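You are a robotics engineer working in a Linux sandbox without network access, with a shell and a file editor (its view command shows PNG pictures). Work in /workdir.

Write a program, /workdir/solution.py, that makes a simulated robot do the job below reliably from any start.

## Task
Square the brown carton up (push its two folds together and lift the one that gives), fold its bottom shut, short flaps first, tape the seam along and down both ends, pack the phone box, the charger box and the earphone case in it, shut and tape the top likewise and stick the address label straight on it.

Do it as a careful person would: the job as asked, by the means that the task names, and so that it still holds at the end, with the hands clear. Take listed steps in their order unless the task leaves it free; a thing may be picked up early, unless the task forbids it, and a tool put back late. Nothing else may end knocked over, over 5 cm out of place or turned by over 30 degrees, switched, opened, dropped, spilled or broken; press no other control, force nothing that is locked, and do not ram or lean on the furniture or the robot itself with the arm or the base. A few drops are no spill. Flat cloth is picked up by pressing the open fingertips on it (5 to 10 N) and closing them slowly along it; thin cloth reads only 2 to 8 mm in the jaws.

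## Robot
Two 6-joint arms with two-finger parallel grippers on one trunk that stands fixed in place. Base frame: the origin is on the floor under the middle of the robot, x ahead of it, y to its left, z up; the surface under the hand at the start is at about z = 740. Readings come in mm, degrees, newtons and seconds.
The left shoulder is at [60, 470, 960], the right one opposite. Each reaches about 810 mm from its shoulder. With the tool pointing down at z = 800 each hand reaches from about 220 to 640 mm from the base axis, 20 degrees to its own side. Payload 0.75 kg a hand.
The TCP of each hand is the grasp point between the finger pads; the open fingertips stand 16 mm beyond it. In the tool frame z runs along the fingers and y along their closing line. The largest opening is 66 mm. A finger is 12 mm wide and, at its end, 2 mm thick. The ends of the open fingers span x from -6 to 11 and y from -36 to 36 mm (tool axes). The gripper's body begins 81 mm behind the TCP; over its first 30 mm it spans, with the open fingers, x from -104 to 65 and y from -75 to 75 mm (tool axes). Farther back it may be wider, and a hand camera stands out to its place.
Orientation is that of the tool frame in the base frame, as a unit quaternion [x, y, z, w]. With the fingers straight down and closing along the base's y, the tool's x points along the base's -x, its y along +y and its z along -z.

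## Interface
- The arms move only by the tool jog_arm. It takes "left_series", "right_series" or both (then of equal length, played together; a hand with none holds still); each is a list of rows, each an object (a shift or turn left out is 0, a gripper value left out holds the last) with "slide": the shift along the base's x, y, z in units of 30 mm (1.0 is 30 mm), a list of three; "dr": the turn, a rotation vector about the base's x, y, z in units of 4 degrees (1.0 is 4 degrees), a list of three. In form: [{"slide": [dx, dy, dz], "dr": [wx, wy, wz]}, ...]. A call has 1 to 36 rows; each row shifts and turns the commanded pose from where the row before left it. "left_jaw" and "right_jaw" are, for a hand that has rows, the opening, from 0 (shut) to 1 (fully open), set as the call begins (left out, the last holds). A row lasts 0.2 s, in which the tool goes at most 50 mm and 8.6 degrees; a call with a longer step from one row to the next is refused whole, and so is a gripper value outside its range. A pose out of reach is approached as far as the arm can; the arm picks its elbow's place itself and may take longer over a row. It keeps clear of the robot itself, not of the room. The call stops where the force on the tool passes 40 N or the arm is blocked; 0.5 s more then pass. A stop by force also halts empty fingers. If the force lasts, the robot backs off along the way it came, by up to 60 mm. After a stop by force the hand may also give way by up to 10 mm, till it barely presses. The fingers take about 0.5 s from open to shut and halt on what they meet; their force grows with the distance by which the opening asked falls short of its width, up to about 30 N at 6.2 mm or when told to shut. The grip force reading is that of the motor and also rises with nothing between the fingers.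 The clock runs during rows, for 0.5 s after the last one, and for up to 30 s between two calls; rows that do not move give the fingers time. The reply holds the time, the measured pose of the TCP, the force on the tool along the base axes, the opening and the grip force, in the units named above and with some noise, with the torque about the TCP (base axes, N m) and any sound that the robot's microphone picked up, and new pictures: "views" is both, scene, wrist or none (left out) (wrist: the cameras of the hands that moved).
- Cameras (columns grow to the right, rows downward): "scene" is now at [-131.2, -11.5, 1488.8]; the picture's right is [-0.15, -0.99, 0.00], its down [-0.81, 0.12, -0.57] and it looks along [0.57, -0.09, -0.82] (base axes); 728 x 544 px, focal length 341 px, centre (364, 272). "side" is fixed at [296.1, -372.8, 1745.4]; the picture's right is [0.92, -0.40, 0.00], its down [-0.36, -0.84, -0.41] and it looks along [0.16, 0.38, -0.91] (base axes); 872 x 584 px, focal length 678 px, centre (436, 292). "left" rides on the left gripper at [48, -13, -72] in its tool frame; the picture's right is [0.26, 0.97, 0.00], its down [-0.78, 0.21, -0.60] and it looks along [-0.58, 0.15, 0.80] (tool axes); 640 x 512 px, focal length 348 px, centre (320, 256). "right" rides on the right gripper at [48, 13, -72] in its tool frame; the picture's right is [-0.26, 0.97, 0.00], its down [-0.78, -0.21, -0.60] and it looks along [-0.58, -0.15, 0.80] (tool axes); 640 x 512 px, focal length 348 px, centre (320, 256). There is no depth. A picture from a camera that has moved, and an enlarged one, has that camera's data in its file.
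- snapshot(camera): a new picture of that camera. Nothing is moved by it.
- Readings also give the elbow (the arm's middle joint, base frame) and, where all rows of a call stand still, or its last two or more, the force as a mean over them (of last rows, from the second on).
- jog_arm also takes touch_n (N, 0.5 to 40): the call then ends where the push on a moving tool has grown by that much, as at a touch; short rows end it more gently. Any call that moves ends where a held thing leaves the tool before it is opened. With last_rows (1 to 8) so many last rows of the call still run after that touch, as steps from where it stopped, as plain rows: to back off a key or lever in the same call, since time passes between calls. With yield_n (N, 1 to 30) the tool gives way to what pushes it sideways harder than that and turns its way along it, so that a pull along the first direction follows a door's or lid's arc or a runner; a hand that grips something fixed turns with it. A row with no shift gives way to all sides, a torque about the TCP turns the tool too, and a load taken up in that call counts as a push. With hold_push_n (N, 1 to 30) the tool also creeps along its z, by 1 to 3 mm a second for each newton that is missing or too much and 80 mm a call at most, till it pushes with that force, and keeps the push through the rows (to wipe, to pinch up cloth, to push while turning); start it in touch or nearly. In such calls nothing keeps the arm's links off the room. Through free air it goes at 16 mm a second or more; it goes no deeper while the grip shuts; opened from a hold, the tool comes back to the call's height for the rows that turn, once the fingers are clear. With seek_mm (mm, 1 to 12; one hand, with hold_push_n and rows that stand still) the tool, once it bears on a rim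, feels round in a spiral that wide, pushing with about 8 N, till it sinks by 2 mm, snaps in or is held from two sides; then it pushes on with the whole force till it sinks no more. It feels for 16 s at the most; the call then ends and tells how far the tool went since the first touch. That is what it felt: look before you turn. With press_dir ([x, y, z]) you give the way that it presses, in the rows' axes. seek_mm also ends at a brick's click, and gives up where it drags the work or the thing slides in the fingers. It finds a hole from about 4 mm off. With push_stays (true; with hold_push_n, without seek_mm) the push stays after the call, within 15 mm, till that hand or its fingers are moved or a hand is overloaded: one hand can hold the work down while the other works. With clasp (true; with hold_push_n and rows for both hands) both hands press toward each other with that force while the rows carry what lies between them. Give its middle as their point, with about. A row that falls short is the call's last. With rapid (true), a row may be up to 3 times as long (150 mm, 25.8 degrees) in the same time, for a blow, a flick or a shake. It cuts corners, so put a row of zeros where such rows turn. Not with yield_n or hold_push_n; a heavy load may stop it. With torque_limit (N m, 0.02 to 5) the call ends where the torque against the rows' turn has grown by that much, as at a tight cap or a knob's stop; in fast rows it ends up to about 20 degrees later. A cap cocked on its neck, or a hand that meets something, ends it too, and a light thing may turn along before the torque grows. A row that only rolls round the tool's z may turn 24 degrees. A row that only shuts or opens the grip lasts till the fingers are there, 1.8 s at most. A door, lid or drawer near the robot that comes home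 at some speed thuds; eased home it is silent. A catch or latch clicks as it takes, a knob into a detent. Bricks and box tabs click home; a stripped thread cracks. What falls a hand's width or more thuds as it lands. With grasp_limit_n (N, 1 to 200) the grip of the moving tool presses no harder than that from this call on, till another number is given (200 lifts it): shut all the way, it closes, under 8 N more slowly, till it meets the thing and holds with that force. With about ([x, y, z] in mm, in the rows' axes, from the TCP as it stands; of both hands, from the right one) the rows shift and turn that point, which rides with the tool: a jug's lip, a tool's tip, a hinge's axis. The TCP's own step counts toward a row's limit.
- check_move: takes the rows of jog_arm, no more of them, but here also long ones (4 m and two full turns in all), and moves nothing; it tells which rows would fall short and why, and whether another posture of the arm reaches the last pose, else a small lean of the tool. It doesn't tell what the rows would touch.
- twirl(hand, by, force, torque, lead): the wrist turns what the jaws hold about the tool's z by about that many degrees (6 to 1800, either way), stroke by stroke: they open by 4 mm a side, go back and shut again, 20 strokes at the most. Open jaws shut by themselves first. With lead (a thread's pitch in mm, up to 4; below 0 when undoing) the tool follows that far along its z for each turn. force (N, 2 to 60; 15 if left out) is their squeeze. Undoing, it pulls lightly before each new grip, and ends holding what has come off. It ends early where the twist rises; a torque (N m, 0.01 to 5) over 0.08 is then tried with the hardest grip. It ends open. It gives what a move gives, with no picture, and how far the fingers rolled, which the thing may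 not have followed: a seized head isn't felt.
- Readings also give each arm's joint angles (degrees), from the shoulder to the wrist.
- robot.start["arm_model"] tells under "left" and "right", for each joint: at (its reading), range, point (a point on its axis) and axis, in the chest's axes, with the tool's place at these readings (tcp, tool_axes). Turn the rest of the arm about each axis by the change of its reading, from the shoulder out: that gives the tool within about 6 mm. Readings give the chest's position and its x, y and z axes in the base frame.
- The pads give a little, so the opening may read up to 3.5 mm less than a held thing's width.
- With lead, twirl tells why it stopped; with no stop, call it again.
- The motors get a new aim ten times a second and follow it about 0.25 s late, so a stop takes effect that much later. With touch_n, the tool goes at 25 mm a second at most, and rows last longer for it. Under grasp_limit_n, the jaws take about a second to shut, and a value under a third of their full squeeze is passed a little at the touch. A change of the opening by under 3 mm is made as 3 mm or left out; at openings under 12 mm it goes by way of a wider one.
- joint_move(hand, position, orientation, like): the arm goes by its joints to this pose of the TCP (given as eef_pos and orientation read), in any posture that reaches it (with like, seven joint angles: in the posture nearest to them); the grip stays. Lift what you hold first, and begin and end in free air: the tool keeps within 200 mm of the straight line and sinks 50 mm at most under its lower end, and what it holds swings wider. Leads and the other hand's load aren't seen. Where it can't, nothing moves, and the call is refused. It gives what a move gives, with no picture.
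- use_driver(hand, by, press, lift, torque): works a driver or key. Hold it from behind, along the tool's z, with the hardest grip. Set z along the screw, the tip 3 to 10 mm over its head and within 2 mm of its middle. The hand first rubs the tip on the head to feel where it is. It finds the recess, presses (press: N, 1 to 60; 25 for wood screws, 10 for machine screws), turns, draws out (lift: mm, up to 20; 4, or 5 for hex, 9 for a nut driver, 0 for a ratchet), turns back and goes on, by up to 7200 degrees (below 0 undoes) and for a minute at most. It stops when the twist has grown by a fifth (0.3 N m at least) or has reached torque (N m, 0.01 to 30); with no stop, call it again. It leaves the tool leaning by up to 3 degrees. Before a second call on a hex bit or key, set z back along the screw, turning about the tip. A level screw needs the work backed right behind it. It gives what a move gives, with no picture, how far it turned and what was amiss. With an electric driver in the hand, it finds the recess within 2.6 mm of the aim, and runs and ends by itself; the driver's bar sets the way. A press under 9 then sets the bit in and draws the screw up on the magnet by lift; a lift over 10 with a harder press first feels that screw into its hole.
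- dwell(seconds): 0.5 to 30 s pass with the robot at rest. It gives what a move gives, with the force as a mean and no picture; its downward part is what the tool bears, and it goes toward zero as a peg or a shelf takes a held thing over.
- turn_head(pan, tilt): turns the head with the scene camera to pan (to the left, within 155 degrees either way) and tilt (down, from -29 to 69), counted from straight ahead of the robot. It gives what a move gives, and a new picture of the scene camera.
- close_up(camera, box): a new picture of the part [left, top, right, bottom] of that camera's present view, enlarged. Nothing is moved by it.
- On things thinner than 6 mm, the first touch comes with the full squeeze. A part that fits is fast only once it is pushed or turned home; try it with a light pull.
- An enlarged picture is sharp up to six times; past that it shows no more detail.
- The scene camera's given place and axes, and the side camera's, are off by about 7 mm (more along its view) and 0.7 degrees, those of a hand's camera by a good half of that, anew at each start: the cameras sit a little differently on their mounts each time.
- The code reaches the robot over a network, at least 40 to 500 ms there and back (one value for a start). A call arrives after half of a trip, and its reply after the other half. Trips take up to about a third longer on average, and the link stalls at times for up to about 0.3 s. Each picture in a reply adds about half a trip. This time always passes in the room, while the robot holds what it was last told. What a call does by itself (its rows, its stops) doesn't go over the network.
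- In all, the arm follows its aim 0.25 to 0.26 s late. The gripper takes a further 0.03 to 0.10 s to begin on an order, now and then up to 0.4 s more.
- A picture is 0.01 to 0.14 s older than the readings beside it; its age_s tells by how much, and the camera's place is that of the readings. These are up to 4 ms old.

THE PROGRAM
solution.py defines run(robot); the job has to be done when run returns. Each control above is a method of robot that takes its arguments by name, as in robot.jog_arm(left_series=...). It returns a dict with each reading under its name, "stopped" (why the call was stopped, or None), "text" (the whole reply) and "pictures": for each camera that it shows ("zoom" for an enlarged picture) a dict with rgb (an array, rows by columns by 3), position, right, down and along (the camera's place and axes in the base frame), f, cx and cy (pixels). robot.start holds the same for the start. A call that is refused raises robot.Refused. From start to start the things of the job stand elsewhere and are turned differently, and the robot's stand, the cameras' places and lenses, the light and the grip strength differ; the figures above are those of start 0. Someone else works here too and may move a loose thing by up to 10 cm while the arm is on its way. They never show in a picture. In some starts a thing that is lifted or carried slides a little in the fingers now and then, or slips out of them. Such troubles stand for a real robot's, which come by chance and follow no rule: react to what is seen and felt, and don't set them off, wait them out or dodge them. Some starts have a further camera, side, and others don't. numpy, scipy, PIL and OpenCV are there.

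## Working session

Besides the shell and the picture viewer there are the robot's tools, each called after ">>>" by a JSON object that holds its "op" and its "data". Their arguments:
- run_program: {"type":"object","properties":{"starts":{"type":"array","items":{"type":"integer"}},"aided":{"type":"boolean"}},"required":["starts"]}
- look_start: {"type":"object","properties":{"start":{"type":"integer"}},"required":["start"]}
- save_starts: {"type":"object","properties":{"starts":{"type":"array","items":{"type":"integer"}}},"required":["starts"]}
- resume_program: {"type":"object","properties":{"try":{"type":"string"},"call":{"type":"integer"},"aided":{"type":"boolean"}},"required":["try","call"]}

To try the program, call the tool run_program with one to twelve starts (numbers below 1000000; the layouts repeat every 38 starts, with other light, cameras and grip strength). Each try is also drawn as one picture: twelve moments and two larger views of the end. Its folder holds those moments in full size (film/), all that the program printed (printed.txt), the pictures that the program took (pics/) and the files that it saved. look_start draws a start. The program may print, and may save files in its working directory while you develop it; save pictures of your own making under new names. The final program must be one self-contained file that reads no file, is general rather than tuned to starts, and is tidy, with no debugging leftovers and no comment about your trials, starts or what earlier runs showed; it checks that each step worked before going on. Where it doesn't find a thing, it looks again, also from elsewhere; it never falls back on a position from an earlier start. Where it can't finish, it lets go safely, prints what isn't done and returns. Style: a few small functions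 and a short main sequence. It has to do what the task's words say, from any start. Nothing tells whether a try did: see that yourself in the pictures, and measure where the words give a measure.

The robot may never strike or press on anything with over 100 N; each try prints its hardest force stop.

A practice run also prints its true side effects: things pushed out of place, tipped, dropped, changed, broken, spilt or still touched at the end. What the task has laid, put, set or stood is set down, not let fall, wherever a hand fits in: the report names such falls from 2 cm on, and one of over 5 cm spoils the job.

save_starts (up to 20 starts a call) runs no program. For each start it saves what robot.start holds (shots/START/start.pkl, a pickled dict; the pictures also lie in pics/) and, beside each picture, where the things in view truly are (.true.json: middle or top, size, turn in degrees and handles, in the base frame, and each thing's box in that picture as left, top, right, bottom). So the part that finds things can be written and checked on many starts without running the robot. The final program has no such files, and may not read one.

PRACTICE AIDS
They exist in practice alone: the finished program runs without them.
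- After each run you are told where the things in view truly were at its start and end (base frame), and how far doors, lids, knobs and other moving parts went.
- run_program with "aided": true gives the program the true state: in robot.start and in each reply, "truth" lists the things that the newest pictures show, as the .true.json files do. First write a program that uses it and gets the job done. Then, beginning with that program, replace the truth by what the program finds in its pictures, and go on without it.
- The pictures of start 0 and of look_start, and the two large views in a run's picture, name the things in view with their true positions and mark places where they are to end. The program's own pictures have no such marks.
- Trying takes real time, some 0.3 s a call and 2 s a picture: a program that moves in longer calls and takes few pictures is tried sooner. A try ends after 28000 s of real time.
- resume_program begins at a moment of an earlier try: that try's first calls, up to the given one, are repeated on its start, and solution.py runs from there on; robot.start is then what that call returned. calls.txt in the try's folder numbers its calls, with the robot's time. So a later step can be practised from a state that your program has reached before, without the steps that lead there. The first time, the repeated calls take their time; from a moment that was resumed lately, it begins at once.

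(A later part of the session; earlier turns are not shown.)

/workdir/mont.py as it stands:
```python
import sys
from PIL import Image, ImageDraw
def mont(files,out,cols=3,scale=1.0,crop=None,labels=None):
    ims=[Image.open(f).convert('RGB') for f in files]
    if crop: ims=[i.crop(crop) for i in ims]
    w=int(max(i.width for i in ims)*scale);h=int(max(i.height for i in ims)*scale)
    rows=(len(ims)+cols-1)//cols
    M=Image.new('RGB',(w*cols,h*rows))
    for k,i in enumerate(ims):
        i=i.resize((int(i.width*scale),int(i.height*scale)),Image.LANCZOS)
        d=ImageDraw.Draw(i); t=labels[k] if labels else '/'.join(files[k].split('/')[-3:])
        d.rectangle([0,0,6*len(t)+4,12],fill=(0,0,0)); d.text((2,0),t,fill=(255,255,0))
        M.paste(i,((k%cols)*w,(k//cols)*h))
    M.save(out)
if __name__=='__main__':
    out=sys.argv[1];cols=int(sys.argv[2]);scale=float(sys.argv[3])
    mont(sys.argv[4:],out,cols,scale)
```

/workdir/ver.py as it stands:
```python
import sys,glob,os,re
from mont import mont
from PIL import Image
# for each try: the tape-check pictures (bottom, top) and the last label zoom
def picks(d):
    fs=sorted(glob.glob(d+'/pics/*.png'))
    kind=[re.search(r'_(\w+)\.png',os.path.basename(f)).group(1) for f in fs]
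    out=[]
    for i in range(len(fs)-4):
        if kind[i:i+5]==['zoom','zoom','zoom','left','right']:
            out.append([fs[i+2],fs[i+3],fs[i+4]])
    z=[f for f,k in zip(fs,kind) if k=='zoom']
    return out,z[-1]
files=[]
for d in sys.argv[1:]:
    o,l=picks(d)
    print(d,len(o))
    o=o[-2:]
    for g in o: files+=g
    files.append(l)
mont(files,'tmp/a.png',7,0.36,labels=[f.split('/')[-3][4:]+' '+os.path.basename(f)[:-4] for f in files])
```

>>> {"op": "run_program", "data": {"starts": [247,248,249,250,251,252,253,254,255,256,257,258], "aided": false}}

```text
start 247: the program ran to its end; ended at 2239 s after 979 calls; force stops 0; side effects: none; picture: runs/165_start247/film.png
truly, at the start (base frame, mm): brown carton middle [470.0, -66.0, 742.0], turned -89.0 degrees; phone box middle [420.0, 130.0, 757.0], turned -88.0 degrees; brown carton inside top [428.0, -67.0, 818.0], turned -89.0 degrees; charger box middle [480.0, 246.0, 757.0], turned 89.0 degrees; earphone case middle [592.0, 250.0, 752.0], turned 88.0 degrees; address label middle [685.0, 130.0, 815.0], turned -90.0 degrees; yellow test lead middle [425.0, 386.0, 743.0]; brown carton back bottom flap middle [387.0, -218.0, 751.0], turned to 0.0 degrees (shut 90.0, open 0.0); brown carton front bottom flap middle [383.0, -68.0, 742.0], turned to 0.0 degrees (shut 90.0, open 0.0); brown carton left bottom flap middle [387.0, -33.0, 748.0], turned to 0.0 degrees (shut 90.0, open 0.0); white test lead middle [530.0, 389.0, 742.0]; brown carton back wall middle [473.0, -216.0, 751.0], turned to 178.0 degrees (shut 90.0, open 0.0); brown carton left wall middle [469.0, -31.0, 748.0], turned to 2.0 degrees (shut 90.0, open 0.0); yellow banana plug middle [403.0, 533.0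, 746.0], turned 0.0 degrees; brown carton back top flap middle [559.0, -214.0, 751.0], turned to 0.0 degrees (shut 90.0, open 0.0); yellow banana plug middle [447.0, 533.0, 746.0], turned 0.0 degrees
truly, at the end (base frame, mm): brown carton middle [357.0, -155.0, 790.0], turned 139.0 degrees; phone box middle [453.0, -82.0, 764.0], turned -44.0 degrees; brown carton inside top [408.0, -97.0, 748.0], turned 139.0 degrees; charger box middle [393.0, -136.0, 763.0], turned 47.0 degrees; earphone case middle [423.0, -70.0, 793.0], turned 53.0 degrees; address label middle [384.0, -112.0, 840.0], turned -132.0 degrees; yellow banana plug middle [403.0, 533.0, 746.0], turned 0.0 degrees; yellow banana plug middle [447.0, 533.0, 746.0], turned 0.0 degrees; yellow test lead middle [425.0, 386.0, 743.0]; white usb plug middle [508.0, 531.0, 744.0], turned 0.0 degrees; white usb plug middle [552.0, 531.0, 744.0], turned 0.0 degrees; blue tape gun middle [576.0, -491.0, 769.0], turned 7.0 degrees; white test lead middle [530.0, 389.0, 742.0]
truly, parts that move: brown carton back bottom flap turns from 90 (shut) to 0 (open) degrees: 0 at the start, -26.7 to 90.5 on the way, 90 at the end; brown carton front bottom flap turns from 90 (shut) to 0 (open) degrees: 0 at the start, -6 to 90.4 on the way, 90 at the end; brown carton left bottom flap turns from 90 (shut) to 0 (open) degrees: 0 at the start, 0 to 150.8 on the way, 89.7 at the end; brown carton back wall turns from 90 (shut) to 0 (open) degrees: 178 at the start, 45 to 178 on the way, 92.6 at the end; brown carton left wall turns from 90 (shut) to 0 (open) degrees: 2 at the start, 2 to 135 on the way, 87.4 at the end; brown carton back top flap turns from 90 (shut) to 0 (open) degrees: 0 at the start, -58.4 to 90.5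 on the way, 90.3 at the end; brown carton right bottom flap turns from 90 (shut) to 0 (open) degrees: -0 at the start, -0.2 to 156.1 on the way, 89.7 at the end; brown carton left top flap turns from 90 (shut) to 0 (open) degrees: 0 at the start, -1.8 to 133 on the way, 90 at the end
Trouble: the tape does not stick
The carton is packed, taped and labelled.

start 248: the program ran to its end; ended at 1569 s after 698 calls; force stops 0; side effects: none; picture: runs/165_start248/film.png
truly, at the start (base frame, mm): brown carton middle [465.0, -99.0, 742.0], turned -91.0 degrees; phone box middle [372.0, 145.0, 757.0], turned -94.0 degrees; brown carton inside top [423.0, -98.0, 818.0], turned -91.0 degrees; charger box middle [516.0, 136.0, 757.0], turned -115.0 degrees; earphone case middle [520.0, 56.0, 752.0], turned -98.0 degrees; address label middle [635.0, 80.0, 815.0], turned -90.0 degrees; yellow test lead middle [375.0, 336.0, 743.0]; white test lead middle [480.0, 339.0, 742.0]; yellow banana plug middle [353.0, 483.0, 746.0], turned 0.0 degrees; brown carton left bottom flap middle [383.0, -62.0, 748.0], turned to 0.0 degrees (shut 90.0, open 0.0); yellow banana plug middle [397.0, 483.0, 746.0], turned 0.0 degrees; brown carton front bottom flap middle [378.0, -97.0, 742.0], turned to 0.0 degrees (shut 90.0, open 0.0); brown carton left wall middle [466.0, -64.0, 748.0], turned to 2.0 degrees (shut 90.0, open 0.0); white usb plug middle [458.0, 481.0, 744.0], turned 0.0 degrees; brown carton back bottom flap middle [375.0, -247.0, 751.0], turned to 0.0 degrees (shut 90.0, open 0.0); label feeder middle [661.0, 80.0, 777.0], turned -90.0 degrees
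truly, at the end (base frame, mm): brown carton middle [326.0, -165.0, 790.0], turned 137.0 degrees; phone box middle [427.0, -97.0, 764.0], turned 138.0 degrees; brown carton inside top [378.0, -109.0, 748.0], turned 137.0 degrees; charger box middle [364.0, -149.0, 763.0], turned -133.0 degrees; earphone case middle [394.0, -82.0, 793.0], turned -41.0 degrees; address label middle [353.0, -124.0, 840.0], turned -134.0 degrees; yellow banana plug middle [353.0, 483.0, 746.0], turned 0.0 degrees; yellow banana plug middle [397.0, 483.0, 746.0], turned 0.0 degrees; white usb plug middle [458.0, 481.0, 744.0], turned 0.0 degrees; yellow test lead middle [375.0, 336.0, 743.0]; white usb plug middle [502.0, 481.0, 744.0], turned 0.0 degrees; blue tape gun middle [531.0, -551.0, 769.0], turned 7.0 degrees; white test lead middle [480.0, 339.0, 742.0]
truly, parts that move: brown carton left bottom flap turns from 90 (shut) to 0 (open) degrees: 0 at the start, -0.9 to 150.2 on the way, 89.7 at the end; brown carton front bottom flap turns from 90 (shut) to 0 (open) degrees: 0 at the start, -5.5 to 90.4 on the way, 90 at the end; brown carton left wall turns from 90 (shut) to 0 (open) degrees: 2 at the start, 2 to 135 on the way, 87.5 at the end; brown carton back bottom flap turns from 90 (shut) to 0 (open) degrees: 0 at the start, -21.4 to 90.5 on the way, 90 at the end; brown carton left top flap turns from 90 (shut) to 0 (open) degrees: 0 at the start, -2 to 133 on the way, 90 at the end; brown carton front top flap turns from 90 (shut) to 0 (open) degrees: 0 at the start, -62.6 to 90.4 on the way, 90.3 at the end; brown carton back wall turns from 90 (shut) to 0 (open) degrees: 178 at the start, 45 to 178 on the way, 92.5 at the end; brown carton back top flap turns from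 90 (shut) to 0 (open) degrees: 0 at the start, -60.3 to 90.4 on the way, 90.3 at the end
The carton is packed, taped and labelled.

start 249: the program ran to its end; ended at 2475 s after 845 calls; force stops 1, the hardest at 40 N; side effects: none; picture: runs/165_start249/film.png
truly, at the start (base frame, mm): brown carton middle [423.0, -97.0, 742.0], turned -73.0 degrees; phone box middle [320.0, 119.0, 757.0], turned -92.0 degrees; brown carton inside top [383.0, -109.0, 818.0], turned -73.0 degrees; charger box middle [418.0, 133.0, 757.0], turned -36.0 degrees; earphone case middle [635.0, -77.0, 752.0], turned 155.0 degrees; address label middle [608.0, 164.0, 815.0], turned -89.0 degrees; brown carton front bottom flap middle [341.0, -123.0, 742.0], turned to 0.0 degrees (shut 90.0, open 0.0); brown carton left bottom flap middle [334.0, -88.0, 748.0], turned to 0.0 degrees (shut 90.0, open 0.0); white test lead middle [430.0, 389.0, 742.0]; brown carton back bottom flap middle [385.0, -266.0, 751.0], turned to 0.0 degrees (shut 90.0, open 0.0); label feeder middle [634.0, 164.0, 777.0], turned -89.0 degrees; yellow test lead middle [325.0, 386.0, 743.0]; brown carton left wall middle [413.0, -63.0, 748.0], turned to 2.0 degrees (shut 90.0, open 0.0); brown carton back wall middle [467.0, -240.0, 751.0], turned to 178.0 degrees (shut 90.0, open 0.0); brown carton left top flap middle [491.0, -39.0, 748.0], turned to 0.0 degrees (shut 90.0, open 0.0); brown carton front top flap middle [506.0, -71.0, 742.0], turned to 0.0 degrees (shut 90.0, open 0.0)
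truly, at the end (base frame, mm): brown carton middle [360.0, -202.0, 790.0], turned 149.0 degrees; phone box middle [445.0, -116.0, 764.0], turned -35.0 degrees; brown carton inside top [399.0, -136.0, 748.0], turned 149.0 degrees; charger box middle [391.0, -175.0, 763.0], turned 58.0 degrees; earphone case middle [406.0, -105.0, 793.0], turned -125.0 degrees; address label middle [608.0, 164.0, 815.0], turned -89.0 degrees; yellow banana plug middle [303.0, 533.0, 746.0], turned 0.0 degrees; yellow banana plug middle [347.0, 533.0, 746.0], turned 0.0 degrees; white usb plug middle [408.0, 531.0, 744.0], turned 0.0 degrees; yellow test lead middle [325.0, 386.0, 743.0]; white usb plug middle [452.0, 531.0, 744.0], turned 0.0 degrees; white test lead middle [430.0, 389.0, 742.0]; brown carton front top flap middle [376.0, -176.0, 861.0], turned to 53.3 degrees (shut 90.0, open 0.0)
truly, parts that move: brown carton front bottom flap turns from 90 (shut) to 0 (open) degrees: 0 at the start, -7.4 to 90.4 on the way, 90 at the end; brown carton left bottom flap turns from 90 (shut) to 0 (open) degrees: 0 at the start, -0.6 to 150.8 on the way, 89.7 at the end; brown carton back bottom flap turns from 90 (shut) to 0 (open) degrees: 0 at the start, -19.3 to 90.5 on the way, 90 at the end; brown carton left wall turns from 90 (shut) to 0 (open) degrees: 2 at the start, 2 to 135 on the way, 87.4 at the end; brown carton back wall turns from 90 (shut) to 0 (open) degrees: 178 at the start, 45 to 178 on the way, 92.6 at the end; brown carton left top flap turns from 90 (shut) to 0 (open) degrees: 0 at the start, -0.9 to 132.9 on the way, 90.1 at the end; brown carton front top flap turns from 90 (shut) to 0 (open) degrees: 0 at the start, -59.3 to 90.4 on the way, 53.3 at the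 end; brown carton back top flap turns from 90 (shut) to 0 (open) degrees: 0 at the start, -56.5 to 90.5 on the way, 53.3 at the end
Trouble: the roller has not got onto the carton
Trouble: the right hand cannot reach [ 518. -217.  778.]
Trouble: the tape gun cannot be laid back
Trouble: the tape gun cannot be laid back
Trouble: the fallen gun is nowhere to be seen
Not done: shut and tape its top, stick the label on

start 250: the program ran to its end; ended at 1470 s after 660 calls; force stops 0; side effects: none; picture: runs/165_start250/film.png
truly, at the start (base frame, mm): brown carton middle [430.0, -195.0, 742.0], turned -90.0 degrees; phone box middle [374.0, 99.0, 757.0], turned -13.0 degrees; brown carton inside top [388.0, -195.0, 818.0], turned -90.0 degrees; charger box middle [511.0, 106.0, 757.0], turned 5.0 degrees; earphone case middle [399.0, -17.0, 752.0], turned 113.0 degrees; address label middle [585.0, 30.0, 815.0], turned -90.0 degrees; yellow test lead middle [325.0, 287.0, 743.0]; brown carton left bottom flap middle [348.0, -160.0, 748.0], turned to 0.0 degrees (shut 90.0, open 0.0); brown carton back bottom flap middle [344.0, -345.0, 751.0], turned to 0.0 degrees (shut 90.0, open 0.0); brown carton front bottom flap middle [344.0, -195.0, 742.0], turned to 0.0 degrees (shut 90.0, open 0.0); white test lead middle [430.0, 289.0, 742.0]; brown carton left wall middle [430.0, -160.0, 748.0], turned to 2.0 degrees (shut 90.0, open 0.0); label feeder middle [611.0, 30.0, 777.0], turned -90.0 degrees; brown carton back wall middle [430.0, -345.0, 751.0], turned to 178.0 degrees (shut 90.0, open 0.0); brown carton left top flap middle [512.0, -160.0, 748.0], turned to 0.0 degrees (shut 90.0, open 0.0); brown carton back top flap middle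 [516.0, -345.0, 751.0], turned to 0.0 degrees (shut 90.0, open 0.0)
truly, at the end (base frame, mm): brown carton middle [326.0, -154.0, 790.0], turned 137.0 degrees; phone box middle [423.0, -84.0, 764.0], turned 134.0 degrees; brown carton inside top [379.0, -98.0, 748.0], turned 137.0 degrees; charger box middle [362.0, -134.0, 763.0], turned 46.0 degrees; earphone case middle [399.0, -73.0, 793.0], turned 137.0 degrees; address label middle [356.0, -115.0, 840.0], turned -132.0 degrees; yellow banana plug middle [303.0, 434.0, 746.0], turned 0.0 degrees; yellow banana plug middle [347.0, 434.0, 746.0], turned 0.0 degrees; white usb plug middle [408.0, 432.0, 744.0], turned 0.0 degrees; blue tape gun middle [481.0, -595.0, 769.0], turned 6.0 degrees; white usb plug middle [452.0, 431.0, 744.0], turned 0.0 degrees; yellow test lead middle [325.0, 287.0, 743.0]; bench meter middle [600.0, 550.0, 790.0], turned -90.0 degrees; white test lead middle [430.0, 289.0, 742.0]
truly, parts that move: brown carton left bottom flap turns from 90 (shut) to 0 (open) degrees: 0 at the start, 0 to 138 on the way, 89.7 at the end; brown carton back bottom flap turns from 90 (shut) to 0 (open) degrees: 0 at the start, -18.9 to 90.5 on the way, 90 at the end; brown carton front bottom flap turns from 90 (shut) to 0 (open) degrees: 0 at the start, -6.9 to 90.4 on the way, 90 at the end; brown carton left wall turns from 90 (shut) to 0 (open) degrees: 2 at the start, 2 to 134 on the way, 87.7 at the end; brown carton back wall turns from 90 (shut) to 0 (open) degrees: 178 at the start, 46 to 178 on the way, 92.3 at the end; brown carton left top flap turns from 90 (shut) to 0 (open) degrees: 0 at the start, 0 to 132.9 on the way, 90 at the end; brown carton back top flap turns from 90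 (shut) to 0 (open) degrees: 0 at the start, -61.9 to 90.5 on the way, 90.2 at the end; brown carton front top flap turns from 90 (shut) to 0 (open) degrees: 0 at the start, -60 to 90.4 on the way, 90.3 at the end
The carton is packed, taped and labelled.

start 251: the program ran to its end; ended at 1635 s after 695 calls; force stops 0; side effects: none; picture: runs/165_start251/film.png
truly, at the start (base frame, mm): brown carton middle [445.0, -123.0, 742.0], turned -102.0 degrees; phone box middle [318.0, 188.0, 757.0], turned -82.0 degrees; brown carton inside top [403.0, -115.0, 818.0], turned -102.0 degrees; charger box middle [427.0, 219.0, 757.0], turned -160.0 degrees; earphone case middle [611.0, 219.0, 752.0], turned -71.0 degrees; address label middle [522.0, 107.0, 815.0], turned -100.0 degrees; label feeder middle [547.0, 102.0, 777.0], turned -100.0 degrees; brown carton left bottom flap middle [371.0, -72.0, 748.0], turned to 0.0 degrees (shut 90.0, open 0.0); brown carton front bottom flap middle [360.0, -106.0, 742.0], turned to 0.0 degrees (shut 90.0, open 0.0); brown carton back bottom flap middle [329.0, -252.0, 751.0], turned to 0.0 degrees (shut 90.0, open 0.0); white test lead middle [430.0, 389.0, 742.0]; yellow test lead middle [325.0, 386.0, 743.0]; brown carton left wall middle [452.0, -89.0, 748.0], turned to 2.0 degrees (shut 90.0, open 0.0); brown carton back wall middle [413.0, -270.0, 751.0], turned to 178.0 degrees (shut 90.0, open 0.0); brown carton left top flap middle [533.0, -106.0, 748.0], turned to 0.0 degrees (shut 90.0, open 0.0); brown carton front top flap middle [529.0, -141.0, 742.0], turned to 0.0 degrees (shut 90.0, open 0.0)
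truly, at the end (base frame, mm): brown carton middle [314.0, -164.0, 790.0], turned 136.0 degrees; phone box middle [409.0, -100.0, 764.0], turned -45.0 degrees; charger box middle [349.0, -152.0, 763.0], turned -132.0 degrees; earphone case middle [383.0, -81.0, 793.0], turned -43.0 degrees; address label middle [344.0, -121.0, 840.0], turned -134.0 degrees; yellow banana plug middle [303.0, 533.0, 746.0], turned 0.0 degrees; yellow banana plug middle [347.0, 533.0, 746.0], turned 0.0 degrees; white usb plug middle [408.0, 531.0, 744.0], turned 0.0 degrees; yellow test lead middle [325.0, 386.0, 743.0]; blue tape gun middle [439.0, -495.0, 769.0], turned 9.0 degrees; white usb plug middle [452.0, 531.0, 744.0], turned 0.0 degrees; white test lead middle [430.0, 389.0, 742.0]; bench meter middle [600.0, 650.0, 790.0], turned -90.0 degrees
truly, parts that move: brown carton left bottom flap turns from 90 (shut) to 0 (open) degrees: 0 at the start, -0.6 to 150.4 on the way, 89.7 at the end; brown carton front bottom flap turns from 90 (shut) to 0 (open) degrees: 0 at the start, -5.3 to 90.4 on the way, 90 at the end; brown carton back bottom flap turns from 90 (shut) to 0 (open) degrees: 0 at the start, -20.5 to 90.4 on the way, 90 at the end; brown carton left wall turns from 90 (shut) to 0 (open) degrees: 2 at the start, 2 to 133.4 on the way, 87.5 at the end; brown carton back wall turns from 90 (shut) to 0 (open) degrees: 178 at the start, 46.6 to 178 on the way, 92.5 at the end; brown carton left top flap turns from 90 (shut) to 0 (open) degrees: 0 at the start, -1.1 to 133 on the way, 90 at the end; brown carton front top flap turns from 90 (shut) to 0 (open) degrees: 0 at the start, -64.5 to 90.4 on the way, 90.3 at the end; brown carton back top flap turns from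 90 (shut) to 0 (open) degrees: 0 at the start, -61.4 to 90.5 on the way, 90.3 at the end
The carton is packed, taped and labelled.

start 252: the program ran to its end; ended at 1770 s after 667 calls; force stops 0; side effects: none; picture: runs/165_start252/film.png
truly, at the start (base frame, mm): phone box middle [345.0, 115.0, 757.0], turned -62.0 degrees; brown carton inside top [437.0, -92.0, 818.0], turned -111.0 degrees; charger box middle [489.0, 249.0, 757.0], turned -88.0 degrees; earphone case middle [462.0, 75.0, 752.0], turned -79.0 degrees; address label middle [562.0, 104.0, 815.0], turned -94.0 degrees; brown carton back bottom flap middle [343.0, -217.0, 751.0], turned to 0.0 degrees (shut 90.0, open 0.0); brown carton front bottom flap middle [396.0, -77.0, 742.0], turned to 0.0 degrees (shut 90.0, open 0.0); brown carton left bottom flap middle [412.0, -45.0, 748.0], turned to 0.0 degrees (shut 90.0, open 0.0); brown carton back wall middle [424.0, -248.0, 751.0], turned to 178.0 degrees (shut 90.0, open 0.0); brown carton left wall middle [489.0, -74.0, 748.0], turned to 2.0 degrees (shut 90.0, open 0.0); brown carton back top flap middle [505.0, -278.0, 751.0], turned to 0.0 degrees (shut 90.0, open 0.0); brown carton front top flap middle [558.0, -138.0, 742.0], turned to 0.0 degrees (shut 90.0, open 0.0); brown carton left top flap middle [566.0, -103.0, 748.0], turned to 0.0 degrees (shut 90.0, open 0.0); yellow test lead middle [325.0, 387.0, 743.0]; label feeder middle [588.0, 102.0, 777.0], turned -94.0 degrees; white test lead middle [430.0, 389.0, 742.0]
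truly, at the end (base frame, mm): brown carton middle [324.0, -165.0, 790.0], turned 137.0 degrees; phone box middle [424.0, -95.0, 764.0], turned 136.0 degrees; charger box middle [361.0, -147.0, 763.0], turned -136.0 degrees; earphone case middle [391.0, -80.0, 793.0], turned -131.0 degrees; address label middle [352.0, -127.0, 840.0], turned -134.0 degrees; yellow banana plug middle [303.0, 534.0, 746.0], turned 0.0 degrees; yellow banana plug middle [347.0, 534.0, 746.0], turned 0.0 degrees; white usb plug middle [408.0, 532.0, 744.0], turned 0.0 degrees; yellow test lead middle [325.0, 387.0, 743.0]; white usb plug middle [452.0, 531.0, 744.0], turned 0.0 degrees; blue tape gun middle [477.0, -481.0, 769.0], turned 7.0 degrees; white test lead middle [430.0, 389.0, 742.0]; bench meter middle [600.0, 650.0, 790.0], turned -90.0 degrees
truly, parts that move: brown carton back bottom flap turns from 90 (shut) to 0 (open) degrees: 0 at the start, -20.6 to 90.4 on the way, 90 at the end; brown carton front bottom flap turns from 90 (shut) to 0 (open) degrees: 0 at the start, -6.6 to 90.4 on the way, 90 at the end; brown carton left bottom flap turns from 90 (shut) to 0 (open) degrees: 0 at the start, -0.9 to 149.8 on the way, 89.7 at the end; brown carton back wall turns from 90 (shut) to 0 (open) degrees: 178 at the start, 45 to 178 on the way, 92.6 at the end; brown carton left wall turns from 90 (shut) to 0 (open) degrees: 2 at the start, 2 to 135 on the way, 87.4 at the end; brown carton back top flap turns from 90 (shut) to 0 (open) degrees: 0 at the start, -61.3 to 90.5 on the way, 90.3 at the end; brown carton front top flap turns from 90 (shut) to 0 (open) degrees: 0 at the start, -60.7 to 90.4 on the way, 90.3 at the end; brown carton left top flap turns from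 90 (shut) to 0 (open) degrees: 0 at the start, -1 to 133 on the way, 90 at the end
The carton is packed, taped and labelled.

start 253: the program ran to its end; ended at 1473 s after 665 calls; force stops 0; side effects: none; picture: runs/165_start253/film.png
truly, at the start (base frame, mm): brown carton middle [430.0, -145.0, 742.0], turned -90.0 degrees; phone box middle [320.0, 80.0, 757.0], turned -88.0 degrees; brown carton inside top [388.0, -145.0, 818.0], turned -90.0 degrees; charger box middle [396.0, 152.0, 757.0], turned 4.0 degrees; earphone case middle [604.0, -40.0, 752.0], turned -114.0 degrees; address label middle [585.0, 80.0, 815.0], turned -90.0 degrees; brown carton back bottom flap middle [344.0, -295.0, 751.0], turned to 0.0 degrees (shut 90.0, open 0.0); brown carton front bottom flap middle [344.0, -145.0, 742.0], turned to 0.0 degrees (shut 90.0, open 0.0); brown carton back wall middle [430.0, -295.0, 751.0], turned to 178.0 degrees (shut 90.0, open 0.0); brown carton left bottom flap middle [348.0, -110.0, 748.0], turned to 0.0 degrees (shut 90.0, open 0.0); brown carton left wall middle [430.0, -110.0, 748.0], turned to 2.0 degrees (shut 90.0, open 0.0); brown carton back top flap middle [516.0, -295.0, 751.0], turned to 0.0 degrees (shut 90.0, open 0.0); brown carton front top flap middle [516.0, -145.0, 742.0], turned to 0.0 degrees (shut 90.0, open 0.0); brown carton left top flap middle [512.0, -110.0, 748.0], turned to 0.0 degrees (shut 90.0, open 0.0); yellow test lead middle [325.0, 337.0, 743.0]; white test lead middle [430.0, 339.0, 742.0]
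truly, at the end (base frame, mm): brown carton middle [324.0, -161.0, 790.0], turned 137.0 degrees; phone box middle [423.0, -93.0, 764.0], turned -47.0 degrees; brown carton inside top [376.0, -105.0, 748.0], turned 137.0 degrees; charger box middle [360.0, -143.0, 763.0], turned 45.0 degrees; earphone case middle [395.0, -80.0, 793.0], turned -40.0 degrees; address label middle [352.0, -119.0, 840.0], turned -133.0 degrees; yellow banana plug middle [303.0, 484.0, 746.0], turned 0.0 degrees; yellow banana plug middle [347.0, 484.0, 746.0], turned 0.0 degrees; white usb plug middle [408.0, 482.0, 744.0], turned 0.0 degrees; blue tape gun middle [465.0, -535.0, 769.0], turned 7.0 degrees; white usb plug middle [452.0, 481.0, 744.0], turned 0.0 degrees; yellow test lead middle [325.0, 337.0, 743.0]; white test lead middle [430.0, 339.0, 742.0]; bench meter middle [600.0, 600.0, 790.0], turned -90.0 degrees
truly, parts that move: brown carton back bottom flap turns from 90 (shut) to 0 (open) degrees: 0 at the start, -20.2 to 90.5 on the way, 90 at the end; brown carton front bottom flap turns from 90 (shut) to 0 (open) degrees: 0 at the start, -4.5 to 90.4 on the way, 90 at the end; brown carton back wall turns from 90 (shut) to 0 (open) degrees: 178 at the start, 45.3 to 178 on the way, 92.5 at the end; brown carton left bottom flap turns from 90 (shut) to 0 (open) degrees: 0 at the start, 0 to 151.1 on the way, 89.7 at the end; brown carton left wall turns from 90 (shut) to 0 (open) degrees: 2 at the start, 2 to 134.7 on the way, 87.5 at the end; brown carton back top flap turns from 90 (shut) to 0 (open) degrees: 0 at the start, -58.5 to 90.5 on the way, 90.3 at the end; brown carton front top flap turns from 90 (shut) to 0 (open) degrees: 0 at the start, -61.5 to 90.4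 on the way, 90.3 at the end; brown carton left top flap turns from 90 (shut) to 0 (open) degrees: 0 at the start, 0 to 132.9 on the way, 90 at the end
The carton is packed, taped and labelled.

start 254: the program ran to its end; ended at 1849 s after 785 calls; force stops 0; side effects: none; picture: runs/165_start254/film.png
truly, at the start (base frame, mm): brown carton middle [536.0, -159.0, 742.0], turned -92.0 degrees; phone box middle [431.0, 181.0, 757.0], turned 171.0 degrees; brown carton inside top [494.0, -158.0, 818.0], turned -92.0 degrees; charger box middle [591.0, 196.0, 757.0], turned 13.0 degrees; earphone case middle [507.0, 46.0, 752.0], turned 131.0 degrees; address label middle [635.0, 80.0, 815.0], turned -90.0 degrees; brown carton left bottom flap middle [454.0, -121.0, 748.0], turned to 0.0 degrees (shut 90.0, open 0.0); brown carton front bottom flap middle [449.0, -156.0, 742.0], turned to 0.0 degrees (shut 90.0, open 0.0); yellow test lead middle [375.0, 336.0, 743.0]; white test lead middle [480.0, 339.0, 742.0]; brown carton back bottom flap middle [444.0, -306.0, 751.0], turned to 0.0 degrees (shut 90.0, open 0.0); brown carton left wall middle [537.0, -124.0, 748.0], turned to 2.0 degrees (shut 90.0, open 0.0); label feeder middle [661.0, 80.0, 777.0], turned -90.0 degrees; brown carton back wall middle [530.0, -309.0, 751.0], turned to 178.0 degrees (shut 90.0, open 0.0); brown carton left top flap middle [619.0, -127.0, 748.0], turned to 0.0 degrees (shut 90.0, open 0.0); yellow banana plug middle [397.0, 483.0, 746.0], turned 0.0 degrees
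truly, at the end (base frame, mm): brown carton middle [322.0, -157.0, 790.0], turned 137.0 degrees; phone box middle [417.0, -85.0, 764.0], turned 133.0 degrees; brown carton inside top [374.0, -101.0, 748.0], turned 137.0 degrees; charger box middle [357.0, -137.0, 763.0], turned 47.0 degrees; earphone case middle [386.0, -72.0, 804.0], turned 145.0 degrees; address label middle [350.0, -117.0, 840.0], turned -134.0 degrees; yellow banana plug middle [353.0, 483.0, 746.0], turned 0.0 degrees; yellow banana plug middle [397.0, 483.0, 746.0], turned 0.0 degrees; white usb plug middle [458.0, 481.0, 744.0], turned 0.0 degrees; yellow test lead middle [375.0, 336.0, 743.0]; blue tape gun middle [518.0, -540.0, 769.0], turned 8.0 degrees; white usb plug middle [502.0, 481.0, 744.0], turned 0.0 degrees; white test lead middle [480.0, 339.0, 742.0]
truly, parts that move: brown carton left bottom flap turns from 90 (shut) to 0 (open) degrees: 0 at the start, 0 to 151.3 on the way, 89.7 at the end; brown carton front bottom flap turns from 90 (shut) to 0 (open) degrees: 0 at the start, -5.8 to 90.4 on the way, 90 at the end; brown carton back bottom flap turns from 90 (shut) to 0 (open) degrees: 0 at the start, -18.8 to 90.5 on the way, 90 at the end; brown carton left wall turns from 90 (shut) to 0 (open) degrees: 2 at the start, 2 to 134.1 on the way, 87.5 at the end; brown carton back wall turns from 90 (shut) to 0 (open) degrees: 178 at the start, 45.9 to 178 on the way, 92.5 at the end; brown carton left top flap turns from 90 (shut) to 0 (open) degrees: 0 at the start, -0.1 to 132.9 on the way, 89.9 at the end; brown carton front top flap turns from 90 (shut) to 0 (open) degrees: 0 at the start, -59 to 90.4 on the way, 90.2 at the end; brown carton back top flap turns from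 90 (shut) to 0 (open) degrees: 0 at the start, -60.6 to 90.4 on the way, 90.2 at the end
Trouble: the roller has not got onto the carton
The carton is packed, taped and labelled.

start 255: the program ran to its end; ended at 1520 s after 691 calls; force stops 0; side effects: none; picture: runs/165_start255/film.png
truly, at the start (base frame, mm): brown carton middle [420.0, -95.0, 742.0], turned -94.0 degrees; phone box middle [290.0, 133.0, 757.0], turned -88.0 degrees; brown carton inside top [378.0, -92.0, 818.0], turned -94.0 degrees; charger box middle [406.0, 201.0, 757.0], turned -83.0 degrees; earphone case middle [425.0, 100.0, 752.0], turned 153.0 degrees; address label middle [523.0, 217.0, 815.0], turned -94.0 degrees; label feeder middle [549.0, 215.0, 777.0], turned -94.0 degrees; yellow test lead middle [325.0, 386.0, 743.0]; white test lead middle [430.0, 389.0, 742.0]; brown carton left bottom flap middle [340.0, -54.0, 748.0], turned to 0.0 degrees (shut 90.0, open 0.0); brown carton front bottom flap middle [334.0, -89.0, 742.0], turned to 0.0 degrees (shut 90.0, open 0.0); brown carton back bottom flap middle [324.0, -238.0, 751.0], turned to 0.0 degrees (shut 90.0, open 0.0); brown carton left wall middle [422.0, -60.0, 748.0], turned to 2.0 degrees (shut 90.0, open 0.0); brown carton back wall middle [410.0, -244.0, 751.0], turned to 178.0 degrees (shut 90.0, open 0.0); yellow banana plug middle [347.0, 533.0, 746.0], turned 0.0 degrees; brown carton left top flap middle [505.0, -65.0, 748.0], turned to 0.0 degrees (shut 90.0, open 0.0)
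truly, at the end (base frame, mm): brown carton middle [316.0, -160.0, 790.0], turned 137.0 degrees; phone box middle [413.0, -89.0, 764.0], turned 136.0 degrees; brown carton inside top [369.0, -104.0, 748.0], turned 137.0 degrees; charger box middle [350.0, -141.0, 763.0], turned -136.0 degrees; earphone case middle [389.0, -80.0, 793.0], turned 50.0 degrees; address label middle [342.0, -122.0, 840.0], turned -134.0 degrees; yellow banana plug middle [303.0, 533.0, 746.0], turned 0.0 degrees; yellow banana plug middle [347.0, 533.0, 746.0], turned 0.0 degrees; white usb plug middle [408.0, 531.0, 744.0], turned 0.0 degrees; yellow test lead middle [325.0, 386.0, 743.0]; white usb plug middle [452.0, 531.0, 744.0], turned 0.0 degrees; blue tape gun middle [464.0, -432.0, 769.0], turned 24.0 degrees; white test lead middle [430.0, 389.0, 742.0]
truly, parts that move: brown carton left bottom flap turns from 90 (shut) to 0 (open) degrees: 0 at the start, 0 to 151.2 on the way, 89.7 at the end; brown carton front bottom flap turns from 90 (shut) to 0 (open) degrees: 0 at the start, -5.8 to 90.4 on the way, 90 at the end; brown carton back bottom flap turns from 90 (shut) to 0 (open) degrees: 0 at the start, -19.3 to 90.5 on the way, 90 at the end; brown carton left wall turns from 90 (shut) to 0 (open) degrees: 2 at the start, 2 to 135 on the way, 87.5 at the end; brown carton back wall turns from 90 (shut) to 0 (open) degrees: 178 at the start, 45 to 178 on the way, 92.5 at the end; brown carton left top flap turns from 90 (shut) to 0 (open) degrees: 0 at the start, 0 to 132.9 on the way, 90 at the end; brown carton front top flap turns from 90 (shut) to 0 (open) degrees: 0 at the start, -60.1 to 90.4 on the way, 90.3 at the end; brown carton back top flap turns from 90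 (shut) to 0 (open) degrees: 0 at the start, -60.4 to 90.4 on the way, 90.3 at the end
The carton is packed, taped and labelled.

start 256: the program ran to its end; ended at 1487 s after 636 calls; force stops 0; side effects: none; picture: runs/165_start256/film.png
truly, at the start (base frame, mm): brown carton middle [353.0, -135.0, 742.0], turned -77.0 degrees; phone box middle [362.0, 214.0, 757.0], turned 176.0 degrees; brown carton inside top [312.0, -144.0, 818.0], turned -77.0 degrees; charger box middle [518.0, 89.0, 757.0], turned 166.0 degrees; earphone case middle [521.0, -24.0, 752.0], turned -119.0 degrees; address label middle [617.0, 109.0, 815.0], turned -72.0 degrees; brown carton back wall middle [386.0, -281.0, 751.0], turned to 178.0 degrees (shut 90.0, open 0.0); brown carton left wall middle [345.0, -100.0, 748.0], turned to 2.0 degrees (shut 90.0, open 0.0); brown carton front top flap middle [437.0, -116.0, 742.0], turned to 0.0 degrees (shut 90.0, open 0.0); brown carton back top flap middle [470.0, -262.0, 751.0], turned to 0.0 degrees (shut 90.0, open 0.0); brown carton left top flap middle [426.0, -82.0, 748.0], turned to 0.0 degrees (shut 90.0, open 0.0); brown carton front bottom flap middle [269.0, -154.0, 742.0], turned to 0.0 degrees (shut 90.0, open 0.0); brown carton left bottom flap middle [265.0, -119.0, 748.0], turned to 0.0 degrees (shut 90.0, open 0.0); brown carton back bottom flap middle [302.0, -300.0, 751.0], turned to 0.0 degrees (shut 90.0, open 0.0); blue tape gun middle [492.0, -484.0, 769.0], turned 8.0 degrees; yellow test lead middle [325.0, 387.0, 743.0]
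truly, at the end (base frame, mm): brown carton middle [324.0, -165.0, 790.0], turned 137.0 degrees; phone box middle [419.0, -94.0, 764.0], turned 135.0 degrees; brown carton inside top [375.0, -108.0, 748.0], turned 137.0 degrees; charger box middle [357.0, -145.0, 763.0], turned -135.0 degrees; earphone case middle [397.0, -90.0, 793.0], turned 48.0 degrees; address label middle [350.0, -128.0, 840.0], turned -133.0 degrees; yellow banana plug middle [303.0, 534.0, 746.0], turned 0.0 degrees; yellow banana plug middle [347.0, 534.0, 746.0], turned 0.0 degrees; white usb plug middle [408.0, 532.0, 744.0], turned 0.0 degrees; yellow test lead middle [325.0, 387.0, 743.0]; white usb plug middle [452.0, 531.0, 744.0], turned 0.0 degrees; white test lead middle [430.0, 389.0, 742.0]; blue tape gun middle [499.0, -481.0, 769.0], turned 11.0 degrees
truly, parts that move: brown carton back wall turns from 90 (shut) to 0 (open) degrees: 178 at the start, 45.4 to 178 on the way, 92.6 at the end; brown carton left wall turns from 90 (shut) to 0 (open) degrees: 2 at the start, 2 to 134.6 on the way, 87.4 at the end; brown carton front top flap turns from 90 (shut) to 0 (open) degrees: 0 at the start, -61 to 90.4 on the way, 90.3 at the end; brown carton back top flap turns from 90 (shut) to 0 (open) degrees: 0 at the start, -57.3 to 90.5 on the way, 90.2 at the end; brown carton left top flap turns from 90 (shut) to 0 (open) degrees: 0 at the start, 0 to 132.9 on the way, 90 at the end; brown carton front bottom flap turns from 90 (shut) to 0 (open) degrees: 0 at the start, -7.3 to 90.4 on the way, 90 at the end; brown carton left bottom flap turns from 90 (shut) to 0 (open) degrees: 0 at the start, 0 to 150.8 on the way, 89.7 at the end; brown carton back bottom flap turns from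 90 (shut) to 0 (open) degrees: 0 at the start, -19.6 to 90.5 on the way, 90 at the end
The carton is packed, taped and labelled.

start 257: the program ran to its end; ended at 1517 s after 680 calls; force stops 0; side effects: none; picture: runs/165_start257/film.png
truly, at the start (base frame, mm): brown carton middle [480.0, -145.0, 742.0], turned -90.0 degrees; phone box middle [358.0, 114.0, 757.0], turned -59.0 degrees; brown carton inside top [438.0, -145.0, 818.0], turned -90.0 degrees; charger box middle [485.0, 169.0, 757.0], turned 49.0 degrees; earphone case middle [539.0, 31.0, 752.0], turned -30.0 degrees; address label middle [635.0, 80.0, 815.0], turned -90.0 degrees; brown carton left bottom flap middle [398.0, -110.0, 748.0], turned to 0.0 degrees (shut 90.0, open 0.0); brown carton front bottom flap middle [394.0, -145.0, 742.0], turned to 0.0 degrees (shut 90.0, open 0.0); yellow test lead middle [375.0, 336.0, 743.0]; brown carton back bottom flap middle [394.0, -295.0, 751.0], turned to 0.0 degrees (shut 90.0, open 0.0); brown carton left wall middle [480.0, -110.0, 748.0], turned to 2.0 degrees (shut 90.0, open 0.0); brown carton back wall middle [480.0, -295.0, 751.0], turned to 178.0 degrees (shut 90.0, open 0.0); white test lead middle [480.0, 339.0, 742.0]; brown carton left top flap middle [562.0, -110.0, 748.0], turned to 0.0 degrees (shut 90.0, open 0.0); brown carton front top flap middle [566.0, -145.0, 742.0], turned to 0.0 degrees (shut 90.0, open 0.0); label feeder middle [661.0, 80.0, 777.0], turned -90.0 degrees
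truly, at the end (base frame, mm): brown carton middle [322.0, -156.0, 790.0], turned 137.0 degrees; phone box middle [420.0, -87.0, 764.0], turned -45.0 degrees; charger box middle [357.0, -137.0, 763.0], turned 47.0 degrees; earphone case middle [393.0, -76.0, 793.0], turned -43.0 degrees; address label middle [349.0, -116.0, 840.0], turned -133.0 degrees; yellow banana plug middle [353.0, 483.0, 746.0], turned 0.0 degrees; yellow banana plug middle [397.0, 483.0, 746.0], turned 0.0 degrees; white usb plug middle [458.0, 481.0, 744.0], turned 0.0 degrees; yellow test lead middle [375.0, 336.0, 743.0]; white usb plug middle [502.0, 481.0, 744.0], turned 0.0 degrees; blue tape gun middle [517.0, -540.0, 769.0], turned 6.0 degrees; white test lead middle [480.0, 339.0, 742.0]
truly, parts that move: brown carton left bottom flap turns from 90 (shut) to 0 (open) degrees: 0 at the start, 0 to 151.6 on the way, 89.7 at the end; brown carton front bottom flap turns from 90 (shut) to 0 (open) degrees: 0 at the start, -4.5 to 90.4 on the way, 90 at the end; brown carton back bottom flap turns from 90 (shut) to 0 (open) degrees: 0 at the start, -31.6 to 90.5 on the way, 90 at the end; brown carton left wall turns from 90 (shut) to 0 (open) degrees: 2 at the start, 2 to 135 on the way, 87.5 at the end; brown carton back wall turns from 90 (shut) to 0 (open) degrees: 178 at the start, 45 to 178 on the way, 92.5 at the end; brown carton left top flap turns from 90 (shut) to 0 (open) degrees: 0 at the start, -0.3 to 130.6 on the way, 89.9 at the end; brown carton front top flap turns from 90 (shut) to 0 (open) degrees: 0 at the start, -59.8 to 90.4 on the way, 90.3 at the end; brown carton back top flap turns from 90 (shut) to 0 (open) degrees: 0 at the start, -58 to 90.5 on the way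, 90.2 at the end
The carton is packed, taped and labelled.

start 258: the program ran to its end; ended at 1637 s after 728 calls; force stops 0; side effects: none; picture: runs/165_start258/film.png
truly, at the start (base frame, mm): brown carton middle [430.0, -145.0, 742.0], turned -90.0 degrees; phone box middle [320.0, 80.0, 757.0], turned -88.0 degrees; brown carton inside top [388.0, -145.0, 818.0], turned -90.0 degrees; charger box middle [402.0, 164.0, 757.0], turned -168.0 degrees; earphone case middle [484.0, 23.0, 752.0], turned -91.0 degrees; address label middle [585.0, 80.0, 815.0], turned -90.0 degrees; brown carton left bottom flap middle [348.0, -110.0, 748.0], turned to 0.0 degrees (shut 90.0, open 0.0); brown carton front bottom flap middle [344.0, -145.0, 742.0], turned to 0.0 degrees (shut 90.0, open 0.0); brown carton left wall middle [430.0, -110.0, 748.0], turned to 2.0 degrees (shut 90.0, open 0.0); yellow test lead middle [325.0, 336.0, 743.0]; brown carton back bottom flap middle [344.0, -295.0, 751.0], turned to 0.0 degrees (shut 90.0, open 0.0); white test lead middle [430.0, 339.0, 742.0]; brown carton back wall middle [430.0, -295.0, 751.0], turned to 178.0 degrees (shut 90.0, open 0.0); brown carton left top flap middle [512.0, -110.0, 748.0], turned to 0.0 degrees (shut 90.0, open 0.0); brown carton front top flap middle [516.0, -145.0, 742.0], turned to 0.0 degrees (shut 90.0, open 0.0); label feeder middle [611.0, 80.0, 777.0], turned -90.0 degrees
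truly, at the end (base frame, mm): brown carton middle [309.0, -147.0, 790.0], turned 133.0 degrees; phone box middle [413.0, -84.0, 764.0], turned -50.0 degrees; charger box middle [347.0, -130.0, 763.0], turned -137.0 degrees; earphone case middle [385.0, -73.0, 793.0], turned -137.0 degrees; address label middle [341.0, -109.0, 840.0], turned -137.0 degrees; yellow banana plug middle [303.0, 483.0, 746.0], turned 0.0 degrees; yellow banana plug middle [347.0, 483.0, 746.0], turned 0.0 degrees; white usb plug middle [408.0, 481.0, 744.0], turned 0.0 degrees; blue tape gun middle [470.0, -537.0, 769.0], turned 7.0 degrees; white usb plug middle [452.0, 481.0, 744.0], turned 0.0 degrees; yellow test lead middle [325.0, 336.0, 743.0]; white test lead middle [430.0, 339.0, 742.0]; bench meter middle [600.0, 600.0, 790.0], turned -90.0 degrees
truly, parts that move: brown carton left bottom flap turns from 90 (shut) to 0 (open) degrees: 0 at the start, 0 to 150.7 on the way, 89.7 at the end; brown carton front bottom flap turns from 90 (shut) to 0 (open) degrees: 0 at the start, -9.1 to 90.4 on the way, 90 at the end; brown carton left wall turns from 90 (shut) to 0 (open) degrees: 2 at the start, 2 to 135 on the way, 87.5 at the end; brown carton back bottom flap turns from 90 (shut) to 0 (open) degrees: 0 at the start, -25.4 to 90.5 on the way, 90 at the end; brown carton back wall turns from 90 (shut) to 0 (open) degrees: 178 at the start, 45 to 178 on the way, 92.5 at the end; brown carton left top flap turns from 90 (shut) to 0 (open) degrees: 0 at the start, 0 to 132.9 on the way, 90 at the end; brown carton front top flap turns from 90 (shut) to 0 (open) degrees: 0 at the start, -60.5 to 90.4 on the way, 90.3 at the end; brown carton back top flap turns from 90 (shut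) to 0 (open) degrees: 0 at the start, -59.7 to 90.4 on the way, 90.2 at the end
The carton is packed, taped and labelled.
```

```bash
cd /workdir; python3 ver.py runs/165_start24[78] runs/165_start25[0-3] && cp tmp/a.png tmp/v1.png && python3 ver.py runs/165_start25[4-8] && cp tmp/a.png tmp/v2.png
```

```text
runs/165_start247 2
runs/165_start248 2
runs/165_start250 2
runs/165_start251 2
runs/165_start252 2
runs/165_start253 2
runs/165_start254 2
runs/165_start255 2
runs/165_start256 2
runs/165_start257 2
runs/165_start258 2
```

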